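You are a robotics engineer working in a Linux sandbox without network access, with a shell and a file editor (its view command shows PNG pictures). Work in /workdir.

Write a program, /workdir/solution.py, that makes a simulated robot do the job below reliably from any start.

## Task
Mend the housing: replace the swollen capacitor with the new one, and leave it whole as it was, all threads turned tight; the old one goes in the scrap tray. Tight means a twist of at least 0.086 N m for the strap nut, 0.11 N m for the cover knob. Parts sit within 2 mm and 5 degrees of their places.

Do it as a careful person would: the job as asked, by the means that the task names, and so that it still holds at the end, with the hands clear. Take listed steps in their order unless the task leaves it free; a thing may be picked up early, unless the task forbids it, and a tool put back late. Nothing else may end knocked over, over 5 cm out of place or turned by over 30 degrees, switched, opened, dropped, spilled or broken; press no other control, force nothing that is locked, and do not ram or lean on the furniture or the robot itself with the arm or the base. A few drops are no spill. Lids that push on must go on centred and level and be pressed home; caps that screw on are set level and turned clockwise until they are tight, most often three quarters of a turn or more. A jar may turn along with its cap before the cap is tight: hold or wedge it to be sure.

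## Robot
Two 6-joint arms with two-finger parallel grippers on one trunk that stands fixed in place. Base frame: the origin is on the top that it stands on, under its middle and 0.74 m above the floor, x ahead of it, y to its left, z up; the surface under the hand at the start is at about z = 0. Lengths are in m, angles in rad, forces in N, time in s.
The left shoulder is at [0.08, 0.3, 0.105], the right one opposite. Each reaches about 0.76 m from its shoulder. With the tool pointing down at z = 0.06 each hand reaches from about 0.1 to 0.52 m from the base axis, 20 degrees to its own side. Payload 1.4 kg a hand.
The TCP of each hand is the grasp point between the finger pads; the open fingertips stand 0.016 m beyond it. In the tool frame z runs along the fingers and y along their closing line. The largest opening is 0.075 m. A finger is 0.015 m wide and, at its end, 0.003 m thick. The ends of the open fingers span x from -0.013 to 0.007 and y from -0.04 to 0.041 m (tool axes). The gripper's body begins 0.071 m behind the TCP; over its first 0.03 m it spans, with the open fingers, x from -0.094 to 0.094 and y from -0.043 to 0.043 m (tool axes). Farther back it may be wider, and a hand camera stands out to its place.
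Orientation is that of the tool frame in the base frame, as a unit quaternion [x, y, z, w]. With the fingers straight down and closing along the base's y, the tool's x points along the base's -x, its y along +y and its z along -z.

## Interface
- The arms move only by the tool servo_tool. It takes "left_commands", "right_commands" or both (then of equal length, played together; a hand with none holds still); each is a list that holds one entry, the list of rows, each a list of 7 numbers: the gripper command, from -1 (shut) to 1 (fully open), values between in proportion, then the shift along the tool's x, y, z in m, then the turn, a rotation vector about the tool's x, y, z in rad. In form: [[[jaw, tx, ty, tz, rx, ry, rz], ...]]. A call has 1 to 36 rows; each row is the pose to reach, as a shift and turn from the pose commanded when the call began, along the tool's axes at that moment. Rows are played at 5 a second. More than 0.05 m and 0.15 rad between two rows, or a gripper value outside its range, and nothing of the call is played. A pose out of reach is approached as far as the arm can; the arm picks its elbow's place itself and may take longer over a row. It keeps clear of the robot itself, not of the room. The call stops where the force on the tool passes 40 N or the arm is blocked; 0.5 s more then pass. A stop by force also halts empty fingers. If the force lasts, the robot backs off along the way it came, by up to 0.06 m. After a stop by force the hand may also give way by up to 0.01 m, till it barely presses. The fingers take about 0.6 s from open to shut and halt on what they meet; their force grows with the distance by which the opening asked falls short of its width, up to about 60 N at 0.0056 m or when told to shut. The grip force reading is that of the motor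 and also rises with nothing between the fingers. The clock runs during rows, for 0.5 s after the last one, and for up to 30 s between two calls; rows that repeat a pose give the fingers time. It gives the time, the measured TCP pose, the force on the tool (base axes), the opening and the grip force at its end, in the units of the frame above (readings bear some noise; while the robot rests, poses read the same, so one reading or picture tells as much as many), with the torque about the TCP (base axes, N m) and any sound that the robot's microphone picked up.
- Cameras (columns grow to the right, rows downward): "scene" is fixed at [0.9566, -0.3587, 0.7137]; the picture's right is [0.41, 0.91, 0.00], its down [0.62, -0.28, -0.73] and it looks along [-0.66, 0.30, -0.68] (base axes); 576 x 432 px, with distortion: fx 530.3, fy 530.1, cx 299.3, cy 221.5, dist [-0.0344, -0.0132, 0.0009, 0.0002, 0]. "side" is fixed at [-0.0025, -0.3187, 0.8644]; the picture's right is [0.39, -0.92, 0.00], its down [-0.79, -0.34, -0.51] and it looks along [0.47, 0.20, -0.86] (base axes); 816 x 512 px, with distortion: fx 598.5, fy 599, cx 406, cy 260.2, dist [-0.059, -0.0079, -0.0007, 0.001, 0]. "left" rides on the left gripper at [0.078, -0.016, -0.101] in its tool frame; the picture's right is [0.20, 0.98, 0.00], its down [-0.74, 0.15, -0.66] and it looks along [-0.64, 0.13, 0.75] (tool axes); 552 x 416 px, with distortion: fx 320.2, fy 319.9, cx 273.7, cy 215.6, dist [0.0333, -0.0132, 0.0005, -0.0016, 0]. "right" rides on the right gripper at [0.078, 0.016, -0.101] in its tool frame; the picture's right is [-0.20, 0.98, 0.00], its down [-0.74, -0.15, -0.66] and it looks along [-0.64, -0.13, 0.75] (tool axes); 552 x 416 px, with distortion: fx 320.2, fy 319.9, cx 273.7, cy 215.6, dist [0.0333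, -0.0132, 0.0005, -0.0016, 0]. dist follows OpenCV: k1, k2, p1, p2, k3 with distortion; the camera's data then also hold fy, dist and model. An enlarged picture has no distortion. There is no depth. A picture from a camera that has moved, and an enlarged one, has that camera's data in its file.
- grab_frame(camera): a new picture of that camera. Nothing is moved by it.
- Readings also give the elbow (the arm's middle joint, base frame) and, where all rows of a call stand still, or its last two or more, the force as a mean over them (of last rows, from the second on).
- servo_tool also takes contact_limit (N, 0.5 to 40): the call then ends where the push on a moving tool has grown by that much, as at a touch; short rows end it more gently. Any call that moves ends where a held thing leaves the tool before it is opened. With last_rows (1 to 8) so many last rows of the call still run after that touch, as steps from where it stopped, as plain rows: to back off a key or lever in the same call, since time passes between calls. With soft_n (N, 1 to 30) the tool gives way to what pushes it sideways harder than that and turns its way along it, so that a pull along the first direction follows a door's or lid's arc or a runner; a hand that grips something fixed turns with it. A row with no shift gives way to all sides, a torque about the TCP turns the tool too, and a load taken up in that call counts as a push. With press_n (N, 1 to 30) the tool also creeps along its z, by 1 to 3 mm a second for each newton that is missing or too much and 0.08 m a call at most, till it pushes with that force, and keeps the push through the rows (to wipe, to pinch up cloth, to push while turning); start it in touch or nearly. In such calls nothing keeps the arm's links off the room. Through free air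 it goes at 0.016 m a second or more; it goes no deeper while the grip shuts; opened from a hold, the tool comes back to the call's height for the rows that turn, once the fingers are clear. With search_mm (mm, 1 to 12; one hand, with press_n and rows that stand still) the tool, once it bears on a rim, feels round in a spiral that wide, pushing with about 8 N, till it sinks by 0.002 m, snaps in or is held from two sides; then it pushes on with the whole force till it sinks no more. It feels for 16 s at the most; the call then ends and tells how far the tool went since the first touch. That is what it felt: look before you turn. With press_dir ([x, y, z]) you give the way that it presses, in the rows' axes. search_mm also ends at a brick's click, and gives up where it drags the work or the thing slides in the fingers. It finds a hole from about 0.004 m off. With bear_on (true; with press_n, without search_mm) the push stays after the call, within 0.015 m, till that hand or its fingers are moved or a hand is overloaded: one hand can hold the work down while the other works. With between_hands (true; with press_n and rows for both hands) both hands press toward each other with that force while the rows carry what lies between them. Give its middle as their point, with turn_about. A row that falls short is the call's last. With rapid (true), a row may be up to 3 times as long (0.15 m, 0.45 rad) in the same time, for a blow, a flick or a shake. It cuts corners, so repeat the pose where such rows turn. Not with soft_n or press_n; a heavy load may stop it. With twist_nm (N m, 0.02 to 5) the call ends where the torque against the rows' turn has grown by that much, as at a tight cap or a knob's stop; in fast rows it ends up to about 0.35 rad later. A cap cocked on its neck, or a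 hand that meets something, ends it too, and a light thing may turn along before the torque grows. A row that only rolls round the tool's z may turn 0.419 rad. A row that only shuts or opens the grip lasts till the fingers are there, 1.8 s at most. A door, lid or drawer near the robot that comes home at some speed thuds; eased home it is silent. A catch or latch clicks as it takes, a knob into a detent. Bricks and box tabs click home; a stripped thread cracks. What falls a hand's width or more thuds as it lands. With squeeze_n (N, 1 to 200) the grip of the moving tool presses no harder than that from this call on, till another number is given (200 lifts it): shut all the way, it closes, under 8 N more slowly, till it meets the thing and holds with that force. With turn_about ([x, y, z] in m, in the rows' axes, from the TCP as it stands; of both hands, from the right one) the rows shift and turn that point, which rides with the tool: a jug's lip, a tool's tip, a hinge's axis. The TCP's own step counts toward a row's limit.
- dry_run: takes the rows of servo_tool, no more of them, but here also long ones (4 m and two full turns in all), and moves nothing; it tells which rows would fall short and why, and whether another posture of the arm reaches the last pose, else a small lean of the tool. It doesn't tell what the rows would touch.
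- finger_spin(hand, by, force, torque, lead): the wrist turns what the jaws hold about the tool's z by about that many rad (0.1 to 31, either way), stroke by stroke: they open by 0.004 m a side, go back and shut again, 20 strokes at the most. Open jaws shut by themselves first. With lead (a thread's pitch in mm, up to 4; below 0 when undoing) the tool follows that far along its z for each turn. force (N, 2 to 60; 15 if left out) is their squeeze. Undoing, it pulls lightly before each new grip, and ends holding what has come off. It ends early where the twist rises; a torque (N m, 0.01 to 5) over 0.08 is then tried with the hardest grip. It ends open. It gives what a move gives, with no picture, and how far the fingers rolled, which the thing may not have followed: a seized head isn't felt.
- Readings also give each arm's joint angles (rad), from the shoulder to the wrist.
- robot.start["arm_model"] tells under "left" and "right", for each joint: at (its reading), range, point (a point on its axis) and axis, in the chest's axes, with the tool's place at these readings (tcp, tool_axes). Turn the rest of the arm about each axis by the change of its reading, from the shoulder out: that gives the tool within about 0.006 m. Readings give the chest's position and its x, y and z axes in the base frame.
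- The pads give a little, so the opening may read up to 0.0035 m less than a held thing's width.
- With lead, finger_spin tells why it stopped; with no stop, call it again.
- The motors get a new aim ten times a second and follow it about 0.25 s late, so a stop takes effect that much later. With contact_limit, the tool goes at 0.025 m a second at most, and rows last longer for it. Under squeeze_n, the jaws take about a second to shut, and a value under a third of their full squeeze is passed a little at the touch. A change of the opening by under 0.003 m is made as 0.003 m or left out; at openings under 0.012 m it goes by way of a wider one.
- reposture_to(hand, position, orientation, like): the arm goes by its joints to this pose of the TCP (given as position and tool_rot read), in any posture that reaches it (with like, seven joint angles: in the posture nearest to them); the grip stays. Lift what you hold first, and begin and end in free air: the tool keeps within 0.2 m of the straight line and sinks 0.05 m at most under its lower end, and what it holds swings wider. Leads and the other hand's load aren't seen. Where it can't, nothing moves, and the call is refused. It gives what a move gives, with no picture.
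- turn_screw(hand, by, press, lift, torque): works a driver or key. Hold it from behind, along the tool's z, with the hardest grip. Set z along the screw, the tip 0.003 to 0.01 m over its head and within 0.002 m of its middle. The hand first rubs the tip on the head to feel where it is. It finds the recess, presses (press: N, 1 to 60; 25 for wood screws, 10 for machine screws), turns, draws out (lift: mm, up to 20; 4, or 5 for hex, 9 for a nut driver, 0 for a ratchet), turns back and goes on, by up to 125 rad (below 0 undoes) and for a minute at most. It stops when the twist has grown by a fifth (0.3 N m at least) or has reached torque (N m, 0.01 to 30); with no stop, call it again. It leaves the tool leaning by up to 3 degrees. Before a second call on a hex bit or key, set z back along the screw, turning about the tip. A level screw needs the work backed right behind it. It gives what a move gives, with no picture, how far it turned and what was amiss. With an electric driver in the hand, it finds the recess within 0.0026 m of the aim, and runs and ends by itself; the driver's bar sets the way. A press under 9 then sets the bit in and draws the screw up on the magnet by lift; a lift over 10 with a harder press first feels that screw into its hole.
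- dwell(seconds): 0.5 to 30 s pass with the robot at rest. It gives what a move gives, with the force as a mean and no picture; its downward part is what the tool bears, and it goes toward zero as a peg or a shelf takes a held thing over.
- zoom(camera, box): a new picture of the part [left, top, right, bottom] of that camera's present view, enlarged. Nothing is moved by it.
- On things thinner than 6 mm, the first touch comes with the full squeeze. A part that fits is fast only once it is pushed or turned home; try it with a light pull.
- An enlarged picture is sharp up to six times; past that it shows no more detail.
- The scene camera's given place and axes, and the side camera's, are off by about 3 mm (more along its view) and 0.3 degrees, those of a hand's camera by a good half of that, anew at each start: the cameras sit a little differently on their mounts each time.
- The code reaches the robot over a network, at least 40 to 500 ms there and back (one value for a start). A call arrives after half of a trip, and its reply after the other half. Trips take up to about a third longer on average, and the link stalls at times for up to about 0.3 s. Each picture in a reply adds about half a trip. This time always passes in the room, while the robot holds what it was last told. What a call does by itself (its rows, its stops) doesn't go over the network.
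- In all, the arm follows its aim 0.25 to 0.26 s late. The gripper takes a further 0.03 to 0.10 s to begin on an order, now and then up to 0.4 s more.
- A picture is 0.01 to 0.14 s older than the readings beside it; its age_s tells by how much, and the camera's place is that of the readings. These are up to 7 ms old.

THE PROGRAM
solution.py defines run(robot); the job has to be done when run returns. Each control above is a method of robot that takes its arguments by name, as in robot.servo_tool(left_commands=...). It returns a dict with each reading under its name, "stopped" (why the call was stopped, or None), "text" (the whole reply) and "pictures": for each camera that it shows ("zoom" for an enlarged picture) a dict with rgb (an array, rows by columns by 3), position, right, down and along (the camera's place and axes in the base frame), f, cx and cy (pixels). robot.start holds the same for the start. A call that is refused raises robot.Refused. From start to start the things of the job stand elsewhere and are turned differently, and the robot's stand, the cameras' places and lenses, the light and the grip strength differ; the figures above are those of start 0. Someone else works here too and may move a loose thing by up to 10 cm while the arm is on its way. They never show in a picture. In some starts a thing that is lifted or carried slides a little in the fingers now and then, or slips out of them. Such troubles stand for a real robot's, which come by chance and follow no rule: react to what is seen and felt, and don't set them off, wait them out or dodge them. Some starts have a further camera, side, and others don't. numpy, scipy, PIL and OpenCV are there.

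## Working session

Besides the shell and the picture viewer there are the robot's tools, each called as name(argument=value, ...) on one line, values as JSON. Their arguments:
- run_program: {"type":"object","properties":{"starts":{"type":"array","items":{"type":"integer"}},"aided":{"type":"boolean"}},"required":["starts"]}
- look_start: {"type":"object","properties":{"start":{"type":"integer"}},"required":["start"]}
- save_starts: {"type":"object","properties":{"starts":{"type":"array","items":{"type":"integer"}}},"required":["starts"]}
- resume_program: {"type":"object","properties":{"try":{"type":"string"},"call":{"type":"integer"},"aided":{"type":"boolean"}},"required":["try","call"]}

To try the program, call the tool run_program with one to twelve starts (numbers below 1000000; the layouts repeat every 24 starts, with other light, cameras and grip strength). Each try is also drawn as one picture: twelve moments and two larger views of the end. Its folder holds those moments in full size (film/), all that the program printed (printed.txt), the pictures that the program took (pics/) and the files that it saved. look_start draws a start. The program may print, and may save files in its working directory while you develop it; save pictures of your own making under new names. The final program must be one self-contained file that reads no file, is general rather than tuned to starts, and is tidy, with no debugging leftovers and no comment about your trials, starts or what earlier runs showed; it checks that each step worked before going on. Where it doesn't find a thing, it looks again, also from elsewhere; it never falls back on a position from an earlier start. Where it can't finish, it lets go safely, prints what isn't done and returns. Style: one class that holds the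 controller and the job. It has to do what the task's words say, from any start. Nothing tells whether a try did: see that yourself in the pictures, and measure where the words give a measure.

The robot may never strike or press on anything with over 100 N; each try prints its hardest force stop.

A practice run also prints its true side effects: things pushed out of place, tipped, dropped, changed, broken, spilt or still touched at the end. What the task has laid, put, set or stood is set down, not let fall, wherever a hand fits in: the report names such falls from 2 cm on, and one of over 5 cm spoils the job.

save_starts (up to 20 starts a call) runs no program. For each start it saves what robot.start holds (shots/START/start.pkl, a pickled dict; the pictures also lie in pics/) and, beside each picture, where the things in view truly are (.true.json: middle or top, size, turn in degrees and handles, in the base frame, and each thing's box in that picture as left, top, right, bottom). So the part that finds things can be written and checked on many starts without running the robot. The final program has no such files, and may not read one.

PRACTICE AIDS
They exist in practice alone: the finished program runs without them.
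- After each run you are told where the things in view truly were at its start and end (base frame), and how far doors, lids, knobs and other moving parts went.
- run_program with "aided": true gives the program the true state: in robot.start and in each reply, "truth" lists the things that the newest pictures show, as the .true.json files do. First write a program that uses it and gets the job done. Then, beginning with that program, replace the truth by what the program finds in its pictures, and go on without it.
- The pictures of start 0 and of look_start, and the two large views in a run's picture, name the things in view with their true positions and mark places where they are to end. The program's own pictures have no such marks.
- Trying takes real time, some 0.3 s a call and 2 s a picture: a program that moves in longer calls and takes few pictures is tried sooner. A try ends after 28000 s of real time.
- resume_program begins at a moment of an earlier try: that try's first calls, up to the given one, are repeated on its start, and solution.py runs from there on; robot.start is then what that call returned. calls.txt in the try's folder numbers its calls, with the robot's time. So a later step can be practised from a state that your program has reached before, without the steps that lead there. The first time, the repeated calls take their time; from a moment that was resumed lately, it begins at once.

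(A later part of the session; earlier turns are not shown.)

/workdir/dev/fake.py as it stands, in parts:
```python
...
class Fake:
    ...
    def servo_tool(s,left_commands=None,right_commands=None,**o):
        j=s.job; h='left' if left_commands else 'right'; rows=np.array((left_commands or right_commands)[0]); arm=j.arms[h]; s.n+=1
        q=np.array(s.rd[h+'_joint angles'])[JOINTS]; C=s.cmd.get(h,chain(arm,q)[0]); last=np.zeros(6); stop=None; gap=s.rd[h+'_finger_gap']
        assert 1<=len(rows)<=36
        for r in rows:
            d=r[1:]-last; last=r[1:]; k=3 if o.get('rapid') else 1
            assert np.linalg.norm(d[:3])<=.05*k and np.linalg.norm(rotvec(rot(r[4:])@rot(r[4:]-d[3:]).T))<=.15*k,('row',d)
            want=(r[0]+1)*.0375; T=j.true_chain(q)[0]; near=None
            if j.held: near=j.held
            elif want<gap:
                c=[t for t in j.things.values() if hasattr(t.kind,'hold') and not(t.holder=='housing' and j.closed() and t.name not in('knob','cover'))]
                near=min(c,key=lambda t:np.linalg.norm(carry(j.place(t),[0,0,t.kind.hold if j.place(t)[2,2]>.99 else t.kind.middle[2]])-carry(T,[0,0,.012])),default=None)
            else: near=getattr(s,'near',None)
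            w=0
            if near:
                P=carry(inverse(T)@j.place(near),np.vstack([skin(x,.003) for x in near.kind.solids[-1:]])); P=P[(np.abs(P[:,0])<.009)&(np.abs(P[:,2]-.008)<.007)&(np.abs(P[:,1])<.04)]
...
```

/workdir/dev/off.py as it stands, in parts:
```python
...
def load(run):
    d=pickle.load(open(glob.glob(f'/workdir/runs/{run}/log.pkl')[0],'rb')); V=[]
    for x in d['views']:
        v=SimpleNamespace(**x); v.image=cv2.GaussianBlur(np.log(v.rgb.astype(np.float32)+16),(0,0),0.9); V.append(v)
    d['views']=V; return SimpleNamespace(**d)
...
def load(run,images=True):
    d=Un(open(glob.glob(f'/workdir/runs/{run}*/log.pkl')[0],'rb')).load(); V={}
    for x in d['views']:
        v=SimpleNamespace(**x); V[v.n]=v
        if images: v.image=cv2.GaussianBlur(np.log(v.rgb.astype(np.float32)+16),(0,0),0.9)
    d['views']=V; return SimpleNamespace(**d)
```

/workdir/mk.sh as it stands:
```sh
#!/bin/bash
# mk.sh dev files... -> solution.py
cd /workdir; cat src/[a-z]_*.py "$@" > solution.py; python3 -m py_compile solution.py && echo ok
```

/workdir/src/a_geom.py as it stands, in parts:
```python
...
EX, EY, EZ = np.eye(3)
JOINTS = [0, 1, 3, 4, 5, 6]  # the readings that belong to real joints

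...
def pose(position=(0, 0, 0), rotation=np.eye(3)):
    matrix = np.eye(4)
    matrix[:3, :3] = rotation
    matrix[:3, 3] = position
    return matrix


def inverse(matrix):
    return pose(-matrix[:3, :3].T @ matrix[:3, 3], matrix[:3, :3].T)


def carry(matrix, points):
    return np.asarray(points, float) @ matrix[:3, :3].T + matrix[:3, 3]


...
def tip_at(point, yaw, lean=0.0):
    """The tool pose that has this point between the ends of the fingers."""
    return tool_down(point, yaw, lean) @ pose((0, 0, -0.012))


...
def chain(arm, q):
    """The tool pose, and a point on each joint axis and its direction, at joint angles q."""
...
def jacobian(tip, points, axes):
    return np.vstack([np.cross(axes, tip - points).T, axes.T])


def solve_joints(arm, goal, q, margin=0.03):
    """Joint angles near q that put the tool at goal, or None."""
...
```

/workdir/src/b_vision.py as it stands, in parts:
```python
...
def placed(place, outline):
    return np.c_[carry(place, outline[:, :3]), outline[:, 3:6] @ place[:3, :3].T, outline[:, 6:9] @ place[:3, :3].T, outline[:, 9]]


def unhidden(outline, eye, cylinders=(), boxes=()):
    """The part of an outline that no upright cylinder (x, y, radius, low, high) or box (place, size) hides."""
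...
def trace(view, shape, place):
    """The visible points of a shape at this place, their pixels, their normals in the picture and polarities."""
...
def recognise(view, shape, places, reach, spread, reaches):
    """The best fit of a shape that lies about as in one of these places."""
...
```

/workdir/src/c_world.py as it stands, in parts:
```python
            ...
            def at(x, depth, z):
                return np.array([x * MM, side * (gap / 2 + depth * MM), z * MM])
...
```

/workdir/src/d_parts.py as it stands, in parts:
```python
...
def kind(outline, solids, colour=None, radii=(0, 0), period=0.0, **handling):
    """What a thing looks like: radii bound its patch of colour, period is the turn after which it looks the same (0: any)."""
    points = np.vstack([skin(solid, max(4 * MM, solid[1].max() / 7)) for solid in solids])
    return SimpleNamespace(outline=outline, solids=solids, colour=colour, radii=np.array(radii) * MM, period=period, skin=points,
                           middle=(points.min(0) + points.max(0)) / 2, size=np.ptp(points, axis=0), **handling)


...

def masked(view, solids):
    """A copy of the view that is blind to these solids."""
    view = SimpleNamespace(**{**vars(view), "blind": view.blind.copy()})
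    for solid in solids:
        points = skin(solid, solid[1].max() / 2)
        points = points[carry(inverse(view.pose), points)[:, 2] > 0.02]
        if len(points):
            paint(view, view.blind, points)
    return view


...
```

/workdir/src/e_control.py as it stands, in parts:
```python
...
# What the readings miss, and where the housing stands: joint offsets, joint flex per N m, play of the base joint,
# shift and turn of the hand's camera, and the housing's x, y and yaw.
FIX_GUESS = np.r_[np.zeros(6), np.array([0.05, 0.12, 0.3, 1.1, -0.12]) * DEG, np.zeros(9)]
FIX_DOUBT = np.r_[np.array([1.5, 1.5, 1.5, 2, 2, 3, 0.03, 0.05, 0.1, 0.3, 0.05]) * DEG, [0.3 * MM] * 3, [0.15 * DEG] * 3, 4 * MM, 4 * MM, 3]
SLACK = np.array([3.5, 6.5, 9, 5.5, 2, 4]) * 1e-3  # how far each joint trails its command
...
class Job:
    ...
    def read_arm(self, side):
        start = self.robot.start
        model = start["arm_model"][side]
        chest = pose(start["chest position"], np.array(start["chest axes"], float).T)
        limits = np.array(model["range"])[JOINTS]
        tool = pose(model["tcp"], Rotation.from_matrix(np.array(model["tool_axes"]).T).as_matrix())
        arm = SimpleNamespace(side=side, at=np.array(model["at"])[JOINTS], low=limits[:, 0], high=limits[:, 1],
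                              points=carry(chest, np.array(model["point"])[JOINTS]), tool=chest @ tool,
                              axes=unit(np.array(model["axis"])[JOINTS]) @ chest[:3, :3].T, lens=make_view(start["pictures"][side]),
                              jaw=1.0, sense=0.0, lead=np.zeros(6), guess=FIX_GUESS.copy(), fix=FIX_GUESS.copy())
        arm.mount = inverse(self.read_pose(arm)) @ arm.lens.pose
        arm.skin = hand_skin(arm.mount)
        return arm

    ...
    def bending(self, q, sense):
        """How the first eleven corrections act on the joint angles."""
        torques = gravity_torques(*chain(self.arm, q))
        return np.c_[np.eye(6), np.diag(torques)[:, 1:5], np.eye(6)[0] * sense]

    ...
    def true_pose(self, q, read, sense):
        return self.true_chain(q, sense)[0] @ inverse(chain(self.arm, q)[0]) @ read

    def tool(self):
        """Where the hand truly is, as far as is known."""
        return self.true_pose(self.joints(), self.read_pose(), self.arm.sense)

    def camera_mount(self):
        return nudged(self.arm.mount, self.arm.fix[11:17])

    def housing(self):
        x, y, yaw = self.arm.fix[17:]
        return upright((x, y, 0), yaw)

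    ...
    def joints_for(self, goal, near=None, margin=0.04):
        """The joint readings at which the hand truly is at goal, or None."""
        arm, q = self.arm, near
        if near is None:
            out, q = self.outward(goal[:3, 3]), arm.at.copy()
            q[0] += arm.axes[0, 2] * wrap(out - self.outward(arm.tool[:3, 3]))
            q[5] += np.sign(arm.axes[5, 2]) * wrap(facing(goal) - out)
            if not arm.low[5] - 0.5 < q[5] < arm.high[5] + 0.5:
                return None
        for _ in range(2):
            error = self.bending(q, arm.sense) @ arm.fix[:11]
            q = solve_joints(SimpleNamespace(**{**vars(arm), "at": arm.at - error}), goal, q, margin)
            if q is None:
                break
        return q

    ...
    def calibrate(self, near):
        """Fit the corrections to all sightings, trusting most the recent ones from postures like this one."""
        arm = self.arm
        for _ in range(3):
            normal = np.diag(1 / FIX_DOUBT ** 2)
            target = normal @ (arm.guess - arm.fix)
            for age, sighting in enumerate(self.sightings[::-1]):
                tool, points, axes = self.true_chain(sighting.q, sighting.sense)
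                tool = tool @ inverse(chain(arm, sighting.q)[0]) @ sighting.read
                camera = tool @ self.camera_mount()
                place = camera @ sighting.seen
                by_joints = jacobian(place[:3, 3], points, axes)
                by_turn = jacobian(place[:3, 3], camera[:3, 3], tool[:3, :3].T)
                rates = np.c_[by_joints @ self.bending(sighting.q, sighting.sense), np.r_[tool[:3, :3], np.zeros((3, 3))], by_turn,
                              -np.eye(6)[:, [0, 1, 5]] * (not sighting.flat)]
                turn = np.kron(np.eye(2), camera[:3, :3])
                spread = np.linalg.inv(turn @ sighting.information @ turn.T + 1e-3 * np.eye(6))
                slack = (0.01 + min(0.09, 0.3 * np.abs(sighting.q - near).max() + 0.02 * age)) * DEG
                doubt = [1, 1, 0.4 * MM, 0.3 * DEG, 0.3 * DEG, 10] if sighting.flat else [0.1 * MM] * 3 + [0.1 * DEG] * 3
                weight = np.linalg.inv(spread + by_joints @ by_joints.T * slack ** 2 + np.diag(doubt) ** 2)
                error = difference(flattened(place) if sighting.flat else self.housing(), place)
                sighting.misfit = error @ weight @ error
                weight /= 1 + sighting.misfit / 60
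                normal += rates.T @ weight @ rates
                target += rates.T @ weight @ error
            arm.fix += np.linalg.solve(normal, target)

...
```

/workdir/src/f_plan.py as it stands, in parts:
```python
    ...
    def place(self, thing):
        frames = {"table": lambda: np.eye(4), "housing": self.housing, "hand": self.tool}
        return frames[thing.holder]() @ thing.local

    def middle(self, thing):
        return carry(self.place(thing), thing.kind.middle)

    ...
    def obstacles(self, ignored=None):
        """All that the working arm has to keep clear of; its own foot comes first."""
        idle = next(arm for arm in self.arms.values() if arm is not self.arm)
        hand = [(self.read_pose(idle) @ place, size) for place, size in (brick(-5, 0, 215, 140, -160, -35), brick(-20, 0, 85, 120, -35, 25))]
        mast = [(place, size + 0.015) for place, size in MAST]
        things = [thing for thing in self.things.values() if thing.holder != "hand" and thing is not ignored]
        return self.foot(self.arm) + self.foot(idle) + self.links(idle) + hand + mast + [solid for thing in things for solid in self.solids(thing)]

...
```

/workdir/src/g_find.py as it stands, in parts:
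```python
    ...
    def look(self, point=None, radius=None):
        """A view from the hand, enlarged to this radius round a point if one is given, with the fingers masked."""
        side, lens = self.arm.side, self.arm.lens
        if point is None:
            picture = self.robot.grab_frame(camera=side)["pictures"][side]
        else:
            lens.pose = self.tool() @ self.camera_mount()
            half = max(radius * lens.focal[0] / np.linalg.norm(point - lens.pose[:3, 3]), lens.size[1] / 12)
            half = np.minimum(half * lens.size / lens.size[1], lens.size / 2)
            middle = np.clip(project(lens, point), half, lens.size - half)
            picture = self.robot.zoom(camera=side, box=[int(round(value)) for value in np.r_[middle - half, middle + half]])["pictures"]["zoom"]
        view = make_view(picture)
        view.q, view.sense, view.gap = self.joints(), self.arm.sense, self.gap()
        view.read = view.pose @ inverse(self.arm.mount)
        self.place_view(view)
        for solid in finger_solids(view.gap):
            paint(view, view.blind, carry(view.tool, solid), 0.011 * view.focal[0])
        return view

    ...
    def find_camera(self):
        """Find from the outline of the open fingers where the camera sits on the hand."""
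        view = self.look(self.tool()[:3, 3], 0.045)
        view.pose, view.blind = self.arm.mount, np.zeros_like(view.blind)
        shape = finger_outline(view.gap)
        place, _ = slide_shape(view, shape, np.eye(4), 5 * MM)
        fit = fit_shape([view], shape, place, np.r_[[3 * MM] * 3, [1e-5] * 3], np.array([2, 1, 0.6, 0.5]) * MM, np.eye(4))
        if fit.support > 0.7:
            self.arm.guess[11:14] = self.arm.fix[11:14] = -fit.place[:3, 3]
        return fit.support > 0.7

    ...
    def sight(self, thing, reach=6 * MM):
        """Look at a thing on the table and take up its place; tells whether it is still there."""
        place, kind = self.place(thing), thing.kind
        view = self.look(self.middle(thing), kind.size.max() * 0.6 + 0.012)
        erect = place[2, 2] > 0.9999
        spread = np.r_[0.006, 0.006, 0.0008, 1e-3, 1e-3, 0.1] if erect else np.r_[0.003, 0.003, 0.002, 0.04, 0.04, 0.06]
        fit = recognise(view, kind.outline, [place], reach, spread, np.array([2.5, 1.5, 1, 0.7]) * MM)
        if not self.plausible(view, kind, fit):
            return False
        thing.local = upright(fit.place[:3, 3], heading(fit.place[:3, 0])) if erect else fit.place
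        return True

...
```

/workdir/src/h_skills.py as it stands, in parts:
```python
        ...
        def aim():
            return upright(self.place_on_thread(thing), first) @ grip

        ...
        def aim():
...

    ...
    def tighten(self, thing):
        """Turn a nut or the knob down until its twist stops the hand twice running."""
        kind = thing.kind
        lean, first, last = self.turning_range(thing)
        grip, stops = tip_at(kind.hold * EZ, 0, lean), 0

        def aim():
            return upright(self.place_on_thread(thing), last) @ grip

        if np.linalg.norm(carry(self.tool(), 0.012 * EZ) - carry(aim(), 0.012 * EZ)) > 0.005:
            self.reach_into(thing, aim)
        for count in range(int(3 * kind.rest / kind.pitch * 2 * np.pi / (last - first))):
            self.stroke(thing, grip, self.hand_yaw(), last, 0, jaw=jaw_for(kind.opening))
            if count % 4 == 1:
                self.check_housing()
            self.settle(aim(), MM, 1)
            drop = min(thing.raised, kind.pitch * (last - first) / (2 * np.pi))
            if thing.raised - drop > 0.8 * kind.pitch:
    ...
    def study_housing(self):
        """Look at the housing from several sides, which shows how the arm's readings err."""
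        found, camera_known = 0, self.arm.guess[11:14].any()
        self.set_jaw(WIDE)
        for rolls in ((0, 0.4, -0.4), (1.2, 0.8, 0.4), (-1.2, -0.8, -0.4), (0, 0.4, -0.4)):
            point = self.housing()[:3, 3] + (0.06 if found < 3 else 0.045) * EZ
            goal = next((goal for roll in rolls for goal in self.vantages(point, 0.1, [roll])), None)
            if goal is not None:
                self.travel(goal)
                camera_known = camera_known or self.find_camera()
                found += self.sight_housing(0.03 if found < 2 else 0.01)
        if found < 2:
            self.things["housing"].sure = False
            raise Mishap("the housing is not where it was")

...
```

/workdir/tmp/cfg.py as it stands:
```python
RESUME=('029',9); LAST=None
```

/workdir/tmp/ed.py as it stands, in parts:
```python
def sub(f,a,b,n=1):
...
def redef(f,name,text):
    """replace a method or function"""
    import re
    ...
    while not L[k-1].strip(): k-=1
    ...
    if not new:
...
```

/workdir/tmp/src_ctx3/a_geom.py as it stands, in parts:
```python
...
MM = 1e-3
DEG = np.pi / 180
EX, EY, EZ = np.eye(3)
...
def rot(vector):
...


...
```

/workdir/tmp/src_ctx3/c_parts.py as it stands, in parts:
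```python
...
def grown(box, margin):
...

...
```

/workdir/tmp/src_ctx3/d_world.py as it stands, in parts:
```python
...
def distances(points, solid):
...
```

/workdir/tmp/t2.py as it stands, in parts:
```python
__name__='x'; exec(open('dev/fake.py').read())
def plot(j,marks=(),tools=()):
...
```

View /workdir/tmp/a.png

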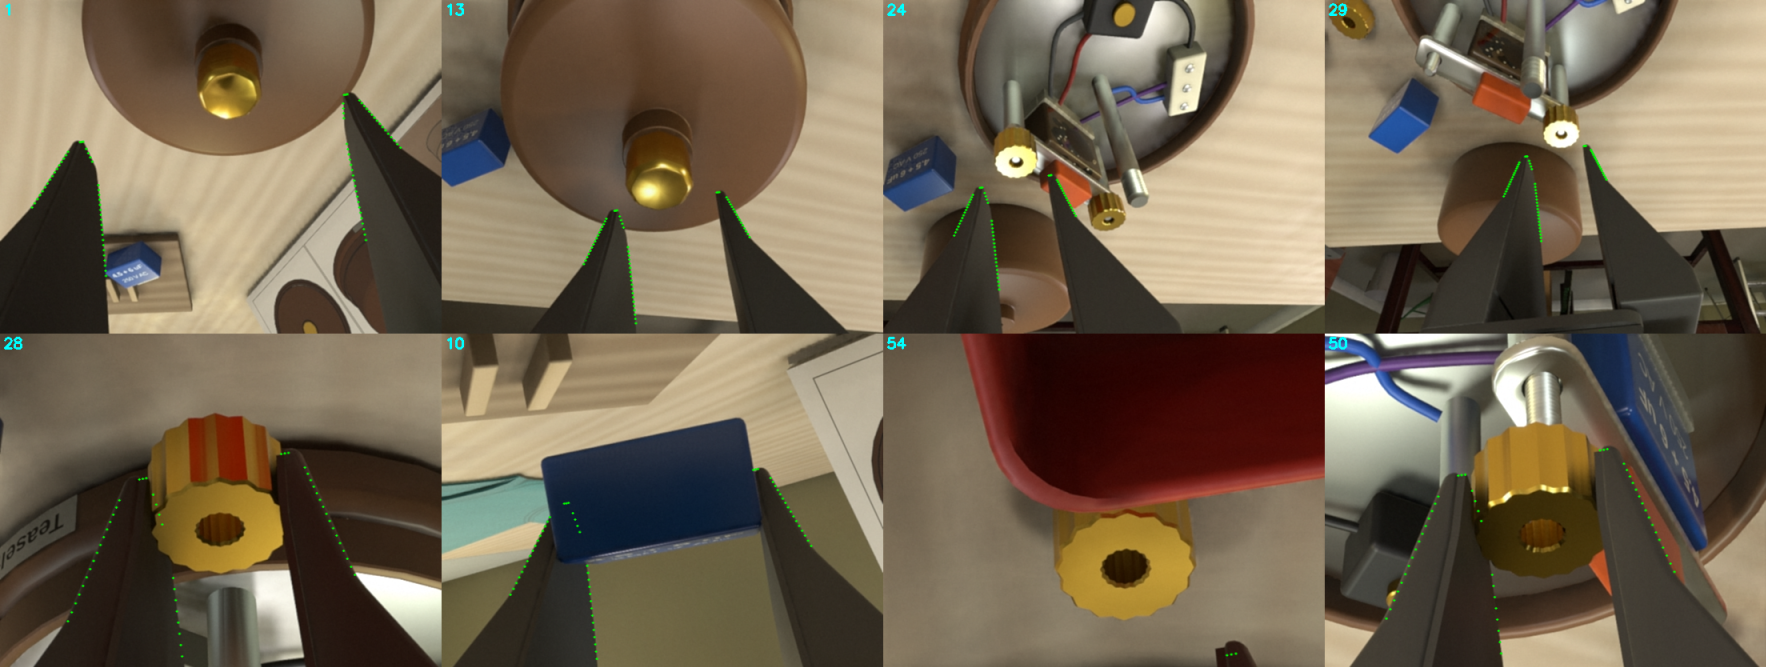

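```bash
cd /workdir; python3 - <<'E'
exec(open('tmp/ed.py').read())
sub('e','''# shift and turn of the hand's camera, and''','''# shift of the hand off its roll axis, turn of its camera about the fingertips, and''')
sub('e',"[0.3 * MM] * 3, [0.15 * DEG] * 3","MM, MM, 0.3 * MM, [0.2 * DEG] * 3")
sub('e',"jaw=1.0, sense=0.0,","lens_shift=None, jaw=1.0, sense=0.0,")
redef('e','true_chain','''
    def true_arm(self, q, sense=None):
        """The arm's model with the corrections that hold near this posture."""
        arm = self.arm
        error = self.bending(q, arm.sense if sense is None else sense) @ arm.fix[:11]
        return SimpleNamespace(**{**vars(arm), "at": arm.at - error, "tool": arm.tool @ pose(arm.fix[11:14])})

    def true_chain(self, q, sense=None):
        return chain(self.true_arm(q, sense), q)
''')
sub('e','''            error = self.bending(q, arm.sense) @ arm.fix[:11]
            q = solve_joints(SimpleNamespace(**{**vars(arm), "at": arm.at - error}), goal, q, margin)
''','''            q = solve_joints(self.true_arm(q), goal, q, margin)
''')
redef('e','camera_mount','''
    def camera_mount(self):
        return pose(TIP, rot(self.arm.fix[14:17])) @ pose(self.arm.lens_shift - TIP) @ self.arm.mount
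''')
sub('e',"lens_shift=None","lens_shift=np.zeros(3)")
sub('e',"jacobian(place[:3, 3], camera[:3, 3], tool[:3, :3].T)","jacobian(place[:3, 3], carry(tool, TIP), tool[:3, :3].T)")
sub('a',"JOINTS = [","TIP = 0.012 * EZ  # the point between the ends of the fingers, in the tool frame\nJOINTS = [")
sub('a',"@ pose((0, 0, -0.012))\n","@ pose(-TIP)\n")
sub('h',"carry(self.tool(), 0.012 * EZ) - carry(aim(), 0.012 * EZ)","carry(self.tool(), TIP) - carry(aim(), TIP)")
sub('g',"self.arm.guess[11:14] = self.arm.fix[11:14] = -fit.place[:3, 3]","self.arm.lens_shift = -fit.place[:3, 3]")
sub('h',"self.arm.guess[11:14].any()","self.arm.lens_shift.any()")
sub('d',"def masked(view",'''def screened(shape, place, solids):
    """The shape of a thing at this place, less what these solids hide."""
    cylinders = [(*at[:2, 3], size[0], at[2, 3] - size[1] / 2, at[2, 3] + size[1] / 2) for at, size in solids if len(size) == 2]
    boxes = [grown(solid, MM) for solid in solids if len(solid[1]) == 3]
    return lambda eye: placed(inverse(place), unhidden(placed(place, shape(eye)), carry(place, eye), cylinders, boxes))


def masked(view''')
sub('g',"fit = recognise(view, kind.outline, [place], reach,","""middle = self.middle(thing)[None]
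        shape = screened(kind.outline, place, [solid for solid in self.obstacles(thing) if kind.size.min() * 0.6 < distances(middle, solid)[0] < 0.1])
        fit = recognise(view, shape, [place], reach,""")
E
cat > tmp/cal.py <<'E'
__name__='x'; exec(open('dev/fake.py').read())
def replay(run,start,shift=None,verbose=True,cls=Job):
    d=load(run,False); j=cls(Fake(start)); j.arm=j.arms[d.arm.side]; j.arm.lens_shift=getattr(d.arm,'lens_shift',shift); j.arm.guess[17:]=d.arm.guess[17:]; j.arm.fix[17:]=d.arm.fix[17:]; j.arm.mount=d.arm.mount
    out=[]
    for s in d.sightings:
        def err():
            P=j.true_pose(s.q,s.read,s.sense)@j.camera_mount()@s.seen; p=np.array([0,0,.08]) if s.information.trace()<0 else np.array([0,-.02,.06])
            return (carry(P,p)-carry(j.housing(),p))*1e3
        a=err(); j.sightings.append(s); j.calibrate(s.q); b=err()
        if not s.flat:
            out.append(np.r_[a,b])
            if verbose: print(len(j.sightings),'roll %4.0f'%(s.q[5]/DEG),a.round(1),b.round(1),'%.0f'%s.misfit)
    o=np.array(out[4:]); x=j.arm.fix; print(run,'rms before',np.sqrt((o**2).mean(0)),x[:11]/DEG,x[11:14]*1e3,x[14:17]/DEG); return j
E
cat > tmp/t4.py <<'E'
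exec(open('tmp/cal.py').read())
replay('030',0,np.array([-1.02,2.16,.81])*MM)
E
python3 tmp/t4.py
```

```text
1 roll   -0 [13.5  5.9 -5.7] [ 16.2 -13.7  -0. ] 5
2 roll  -62 [1.1 1.1 0.1] [-9.3 11.6  0. ] 0
3 roll   60 [-1.4  0.5  0. ] [-3.1  1.7  0. ] 0
4 roll   -2 [ 1.6 -0.4  0.2] [ 0.6 -0.2  0.1] 0
6 roll   94 [ 2.6 -4.4  0.3] [ 5.  -5.2  0. ] 1
7 roll   93 [ 1.8 -2.5  0.3] [ 0.7 -0.9  0.1] 1
8 roll   93 [ 1.8 -1.8  0.1] [ 0.7 -0.7  0.1] 1
9 roll   93 [ 1.7 -1.7 -0.1] [ 0.5 -0.5 -0. ] 2
10 roll   -3 [ 0.6 -0.3  0.4] [-1.6  1.3  0.2] 4
11 roll   -2 [ 0.3 -0.6 -0.3] [-0.  -0.1 -0.1] 1
12 roll  -64 [-0.3 -0.2  1.1] [ 0.  -0.2  0.5] 7
13 roll   59 [ 0.   0.6 -0.3] [-0.1  0.2  0. ] 2
14 roll   -2 [-0.5  0.  -0.1] [-0.1 -0.  -0. ] 1
15 roll  103 [0.4 0.9 1.8] [-0.1  0.4  0.5] 19
16 roll  104 [-0.5  0.5  0.2] [-0.1  0.3  0.4] 11
17 roll  104 [-0.8  0.9  0.4] [-0.3  0.5  0.4] 19
18 roll  103 [ 0.4 -0.2  0.1] [0.1 0.1 0.1] 4
19 roll  104 [-1.7  1.3  0.4] [-0.2  0.6  0.5] 22
20 roll  102 [ 0.2 -0.6  0.7] [-0.1  0.1  0.4] 10
21 roll  102 [ 0.4 -0.2  0.6] [0.2 0.  0.5] 10
22 roll  102 [-0.5  0.2  0.3] [-0.1  0.1  0.4] 12
23 roll  -26 [-0.9 -0.4  0.4] [-0.2 -0.1  0.3] 10
24 roll  -26 [-0.4 -0.  -0. ] [-0.2 -0.1  0.1] 3
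26 roll  -27 [-0.4 -0.   0.6] [-0.1 -0.2  0.2] 7
27 roll  -26 [ 0.2 -0.5  0. ] [-0.  -0.2  0.1] 4
28 roll -109 [-0.5 -0.4 -0.2] [-0.  -0.   0.1] 3
29 roll -109 [-0.1 -0.3  0.2] [-0.  -0.2  0.1] 3
30 roll -109 [ 0.1 -0.3  0.1] [ 0.1 -0.2  0.1] 3
31 roll -109 [-0.2 -0.1  0.3] [-0.1 -0.1  0.2] 3
32 roll -109 [ 0.4 -0.4  1. ] [ 0.1 -0.4  0.5] 20
33 roll -108 [0.2 0.1 0.6] [ 0.1 -0.2  0.4] 8
34 roll -109 [ 0.  -0.5  0.4] [ 0.1 -0.3  0.4] 8
35 roll -109 [ 0.  -0.9  0.4] [ 0.  -0.5  0.4] 13
36 roll  -98 [-0.4 -0.1 -0.8] [-0.2  0.1 -0.3] 12
37 roll  -98 [-0.1  0.9 -0.7] [-0.2  0.6 -0.6] 32
38 roll  -98 [-0.3  0.  -0.1] [-0.2  0.2 -0.2] 22
39 roll  -98 [-0.5  0.1  0.1] [-0.4  0.1  0. ] 21
40 roll  -98 [-0.2  0.5 -0. ] [-0.2  0.4 -0.1] 23
030 rms before [0.83 1.08 0.54 0.94 0.98 0.3 ] [ 0.08 -0.21 -0.44  1.71  1.4   3.13  0.03  0.12  0.43  0.88 -0.09] [ 1.22 -1.29  0.1 ] [0.12 0.08 0.06]
```

```bash
cd /workdir; python3 - <<'E'
exec(open('tmp/ed.py').read())
sub('e',"4 * MM, 4 * MM, 3]","4 * MM, 4 * MM, 0.05]")
E
./mk.sh dev/mix.py
```

```text
ok
```

run_program(starts=[6,19,8,12], aided=true)

```text
start 6: the program ran to its end; ended at 94 s after 64 calls; force stops 0; side effects: none; picture: runs/031_start6/film.png
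truly, at the start (base frame, m): brown switch housing middle [0.379, -0.174, 0.049], turned 37.0 degrees; housing cover middle [0.379, -0.174, 0.052], turned 37.0 degrees; new capacitor middle [0.732, -0.055, 0.023], turned 148.0 degrees; cover knob middle [0.379, -0.174, 0.097], turned 37.0 degrees; scrap top [0.143, -0.122, 0.004], turned -20.0 degrees; switch housing leaflet middle [0.373, 0.124, 0.133], turned 9.0 degrees; scrap tray middle [0.143, -0.122, 0.015], turned -20.0 degrees; spares board middle [0.706, -0.083, 0.01], turned 22.0 degrees
truly, at the end (base frame, m): brown switch housing middle [0.379, -0.174, 0.049], turned 37.0 degrees; housing cover middle [0.379, -0.174, 0.052], turned 37.0 degrees; new capacitor middle [0.754, -0.056, 0.021], turned 94.0 degrees; cover knob middle [0.379, -0.174, 0.097], turned 37.0 degrees; switch housing leaflet middle [0.373, 0.124, 0.133], turned 9.0 degrees; scrap tray middle [0.143, -0.122, 0.015], turned -20.0 degrees
Trying again: a place is out of the arm's reach.
Trying again: a place is out of the arm's reach.
Trying again: a place is out of the arm's reach.
Trying again: the fingers missed the new capacitor.
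Stopped: the new capacitor lies where the hand cannot take it. Not done: stand the new capacitor ready; take the knob off; take the cover off; take the nut 1 off; take the nut 2 off; take the strap off; put the old capacitor in the tray; fit the new capacitor; fit the strap; fit the nut 2; fit the nut 1; fit the cover; fit the knob; clear the hands.

start 19: the program ran to its end; ended at 62 s after 44 calls; force stops 0; side effects: none; picture: runs/031_start19/film.png
truly, at the start (base frame, m): brown switch housing middle [0.405, -0.245, 0.049], turned 20.0 degrees; housing cover middle [0.405, -0.245, 0.052], turned 20.0 degrees; new capacitor middle [0.712, -0.16, 0.014], turned -166.0 degrees; cover knob middle [0.405, -0.245, 0.097], turned 20.0 degrees; scrap top [0.209, -0.091, 0.004], turned -27.0 degrees; switch housing leaflet middle [0.467, 0.148, 0.133], turned 13.0 degrees; scrap tray middle [0.209, -0.091, 0.015], turned -27.0 degrees; spares board middle [0.657, -0.094, 0.01], turned 16.0 degrees
truly, at the end (base frame, m): brown switch housing middle [0.405, -0.245, 0.049], turned 20.0 degrees; housing cover middle [0.405, -0.245, 0.052], turned 20.0 degrees; new capacitor middle [0.712, -0.16, 0.014], turned -166.0 degrees; cover knob middle [0.405, -0.245, 0.097], turned 20.0 degrees; scrap top [0.209, -0.091, 0.004], turned -27.0 degrees; switch housing leaflet middle [0.467, 0.148, 0.133], turned 13.0 degrees; scrap tray middle [0.209, -0.091, 0.015], turned -27.0 degrees; spares board middle [0.657, -0.094, 0.01], turned 16.0 degrees
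Trying again: a place is out of the arm's reach.
Trying again: the new capacitor is not where it was.
Trying again: the new capacitor is not where it was.
Stopped: the new capacitor lies where the hand cannot take it. Not done: stand the new capacitor ready; take the knob off; take the cover off; take the nut 1 off; take the nut 2 off; take the strap off; put the old capacitor in the tray; fit the new capacitor; fit the strap; fit the nut 2; fit the nut 1; fit the cover; fit the knob; clear the hands.

start 8: the program ran to its end; ended at 1098 s after 635 calls; force stops 0; side effects: sw finial is still touched; picture: runs/031_start8/film.png
truly, at the start (base frame, m): brown switch housing middle [0.205, 0.049, 0.049], turned 166.0 degrees; housing cover middle [0.205, 0.049, 0.052], turned 166.0 degrees; new capacitor middle [-0.107, 0.168, 0.023], turned 86.0 degrees; cover knob middle [0.205, 0.049, 0.097], turned 166.0 degrees; scrap top [0.261, -0.209, 0.004], turned 122.0 degrees; scrap tray middle [0.261, -0.209, 0.015], turned 122.0 degrees; rotor ring middle [0.216, -0.386, -0.19], turned 135.0 degrees; motor cover board middle [0.134, -0.304, -0.198], turned 135.0 degrees
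truly, at the end (base frame, m): brown switch housing middle [0.205, 0.049, 0.049], turned 166.0 degrees; housing cover middle [0.206, 0.049, 0.052], turned 168.0 degrees; cover knob middle [0.12, 0.054, 0.21], turned 56.0 degrees; swollen capacitor middle [0.255, -0.195, 0.014], turned -160.0 degrees; scrap top [0.261, -0.209, 0.004], turned 122.0 degrees; spares board middle [-0.139, 0.166, 0.01], turned 110.0 degrees; switch housing leaflet middle [-0.185, -0.096, 0.133], turned 140.0 degrees; scrap tray middle [0.261, -0.209, 0.015], turned 122.0 degrees
Trying again: the new capacitor is not where it was.
Trying again: the new capacitor is not where it was.
Trying again: the new capacitor is not where it was.
Trying again: the nut 2 is not where it was.
Trying again: the knob is not where it was.
Trying again: there is no place to leave the knob.
Trying again: there is no clear way for the arm.
Trying again: there is no clear way for the arm.
Trying again: there is no clear way for the arm.
Trying again: there is no clear way for the arm.
Stopped: there is no clear way for the arm. Not done: fit the knob; clear the hands.

start 12: the program ran to its end; ended at 827 s after 373 calls; force stops 0; side effects: none; picture: runs/031_start12/film.png
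truly, at the start (base frame, m): brown switch housing middle [0.197, 0.032, 0.049], turned -123.0 degrees; housing cover middle [0.197, 0.032, 0.052], turned -123.0 degrees; new capacitor middle [0.267, -0.219, 0.021], turned 130.0 degrees; cover knob middle [0.197, 0.032, 0.097], turned -123.0 degrees; scrap top [0.241, 0.364, 0.004], turned -79.0 degrees; scrap tray middle [0.241, 0.364, 0.015], turned -79.0 degrees; switch housing leaflet middle [0.438, 0.112, 0.133], turned -92.0 degrees; spares board middle [0.227, -0.203, 0.01], turned -105.0 degrees; teal t-shirt middle [0.26, -0.621, 0.002], its own corners (two of the hem, then the upper outer ends) [[0.078, -0.881, 0.002], [0.442, -0.881, 0.003], [0.534, -0.494, 0.003], [-0.014, -0.494, 0.003]], the middle of its top edge [0.26, -0.397, 0.002], 100% lying open
truly, at the end (base frame, m): brown switch housing middle [0.197, 0.033, 0.049], turned -123.0 degrees; capacitor strap middle [0.171, 0.051, 0.062], turned -123.0 degrees; housing cover middle [0.246, 0.178, 0.036], turned -101.0 degrees; new capacitor middle [0.171, 0.049, 0.037], turned -123.0 degrees; strap nut middle [0.154, 0.024, 0.064], turned 41.0 degrees; cover knob middle [0.104, -0.046, 0.009], turned -96.0 degrees; swollen capacitor middle [0.236, 0.366, 0.023], turned -70.0 degrees; scrap top [0.241, 0.364, 0.004], turned -79.0 degrees; switch housing leaflet middle [0.438, 0.112, 0.133], turned -92.0 degrees; spares board middle [0.227, -0.203, 0.01], turned -105.0 degrees; scrap tray middle [0.241, 0.364, 0.015], turned -79.0 degrees; teal t-shirt middle [0.26, -0.621, 0.002], its own corners (two of the hem, then the upper outer ends) [[0.078, -0.881, 0.002], [0.442, -0.881, 0.003], [0.534, -0.494, 0.003], [-0.014, -0.494, 0.003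]], the middle of its top edge [0.26, -0.397, 0.002], 100% lying open
Stopped: the hand cannot hold the nut 1 so as to fit it. Not done: fit the nut 1; fit the cover; fit the knob; clear the hands.
```

```bash
cd /workdir; ls; wc -l src/*.py dev/*.py; cat mk.sh; cat tmp/r.sh; cat tmp/ed.py
```

```text
__pycache__
dev
mk.sh
pics
runs
shots
solution.py
src
start0
tmp
   164 src/a_geom.py
   308 src/b_vision.py
   102 src/c_world.py
   222 src/d_parts.py
   258 src/e_control.py
   208 src/f_plan.py
   208 src/g_find.py
   484 src/h_skills.py
    80 dev/base.py
    19 dev/edge.py
    23 dev/exp1.py
    20 dev/exp10.py
    17 dev/exp11.py
    13 dev/exp12.py
    29 dev/exp13.py
    25 dev/exp14.py
    18 dev/exp15.py
    11 dev/exp16.py
    22 dev/exp2.py
     8 dev/exp3.py
    20 dev/exp4.py
    10 dev/exp5.py
    41 dev/exp6.py
    26 dev/exp6b.py
    40 dev/exp7.py
    26 dev/exp8.py
    11 dev/exp9.py
   108 dev/fake.py
    91 dev/mix.py
    66 dev/off.py
    25 dev/vis.py
  2703 total
#!/bin/bash
# mk.sh dev files... -> solution.py
cd /workdir; cat src/[a-z]_*.py "$@" > solution.py; python3 -m py_compile solution.py && echo ok
# r.sh run step [last]: build for a resume
cd /workdir; echo "RESUME=('$1',$2); LAST=${3:-None}" > tmp/cfg.py; ./mk.sh dev/mix.py tmp/cfg.py $4; grep -m1 "STEP $2 " runs/$1*/trace.txt
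def sub(f,a,b,n=1):
    f='/workdir/src/'+[x for x in __import__('os').listdir('/workdir/src') if x.startswith(f)][0] if '/' not in f else f
    s=open(f).read(); assert s.count(a)>=1,(f,a); assert n==0 or s.count(a)==1,('many',f,a); open(f,'w').write(s.replace(a,b))
def redef(f,name,text):
    """replace a method or function"""
    import re
    f='/workdir/src/'+[x for x in __import__('os').listdir('/workdir/src') if x.startswith(f)][0]
    s=open(f).read(); m=re.search(r'^( *)def %s\(.*?(?=^\1(?:def |# ---)|^[^ \n]|\Z)'%name,s[0:],re.S|re.M) if 0 else None
    L=s.split('\n'); i=[k for k,l in enumerate(L) if l.lstrip().startswith('def %s('%name) and len(l)-len(l.lstrip())<=4]; assert len(i)==1,(name,i); i=i[0]; ind=len(L[i])-len(L[i].lstrip()); k=i+1
    while k<len(L) and (not L[k].strip() or len(L[k])-len(L[k].lstrip())>ind): k+=1
    while not L[k-1].strip(): k-=1
    new=text.strip('\n').split('\n') if text.strip() else []
    if not new:
        while k<len(L)-1 and not L[k].strip(): k+=1
    open(f,'w').write('\n'.join(L[:i]+new+L[k:]))
```

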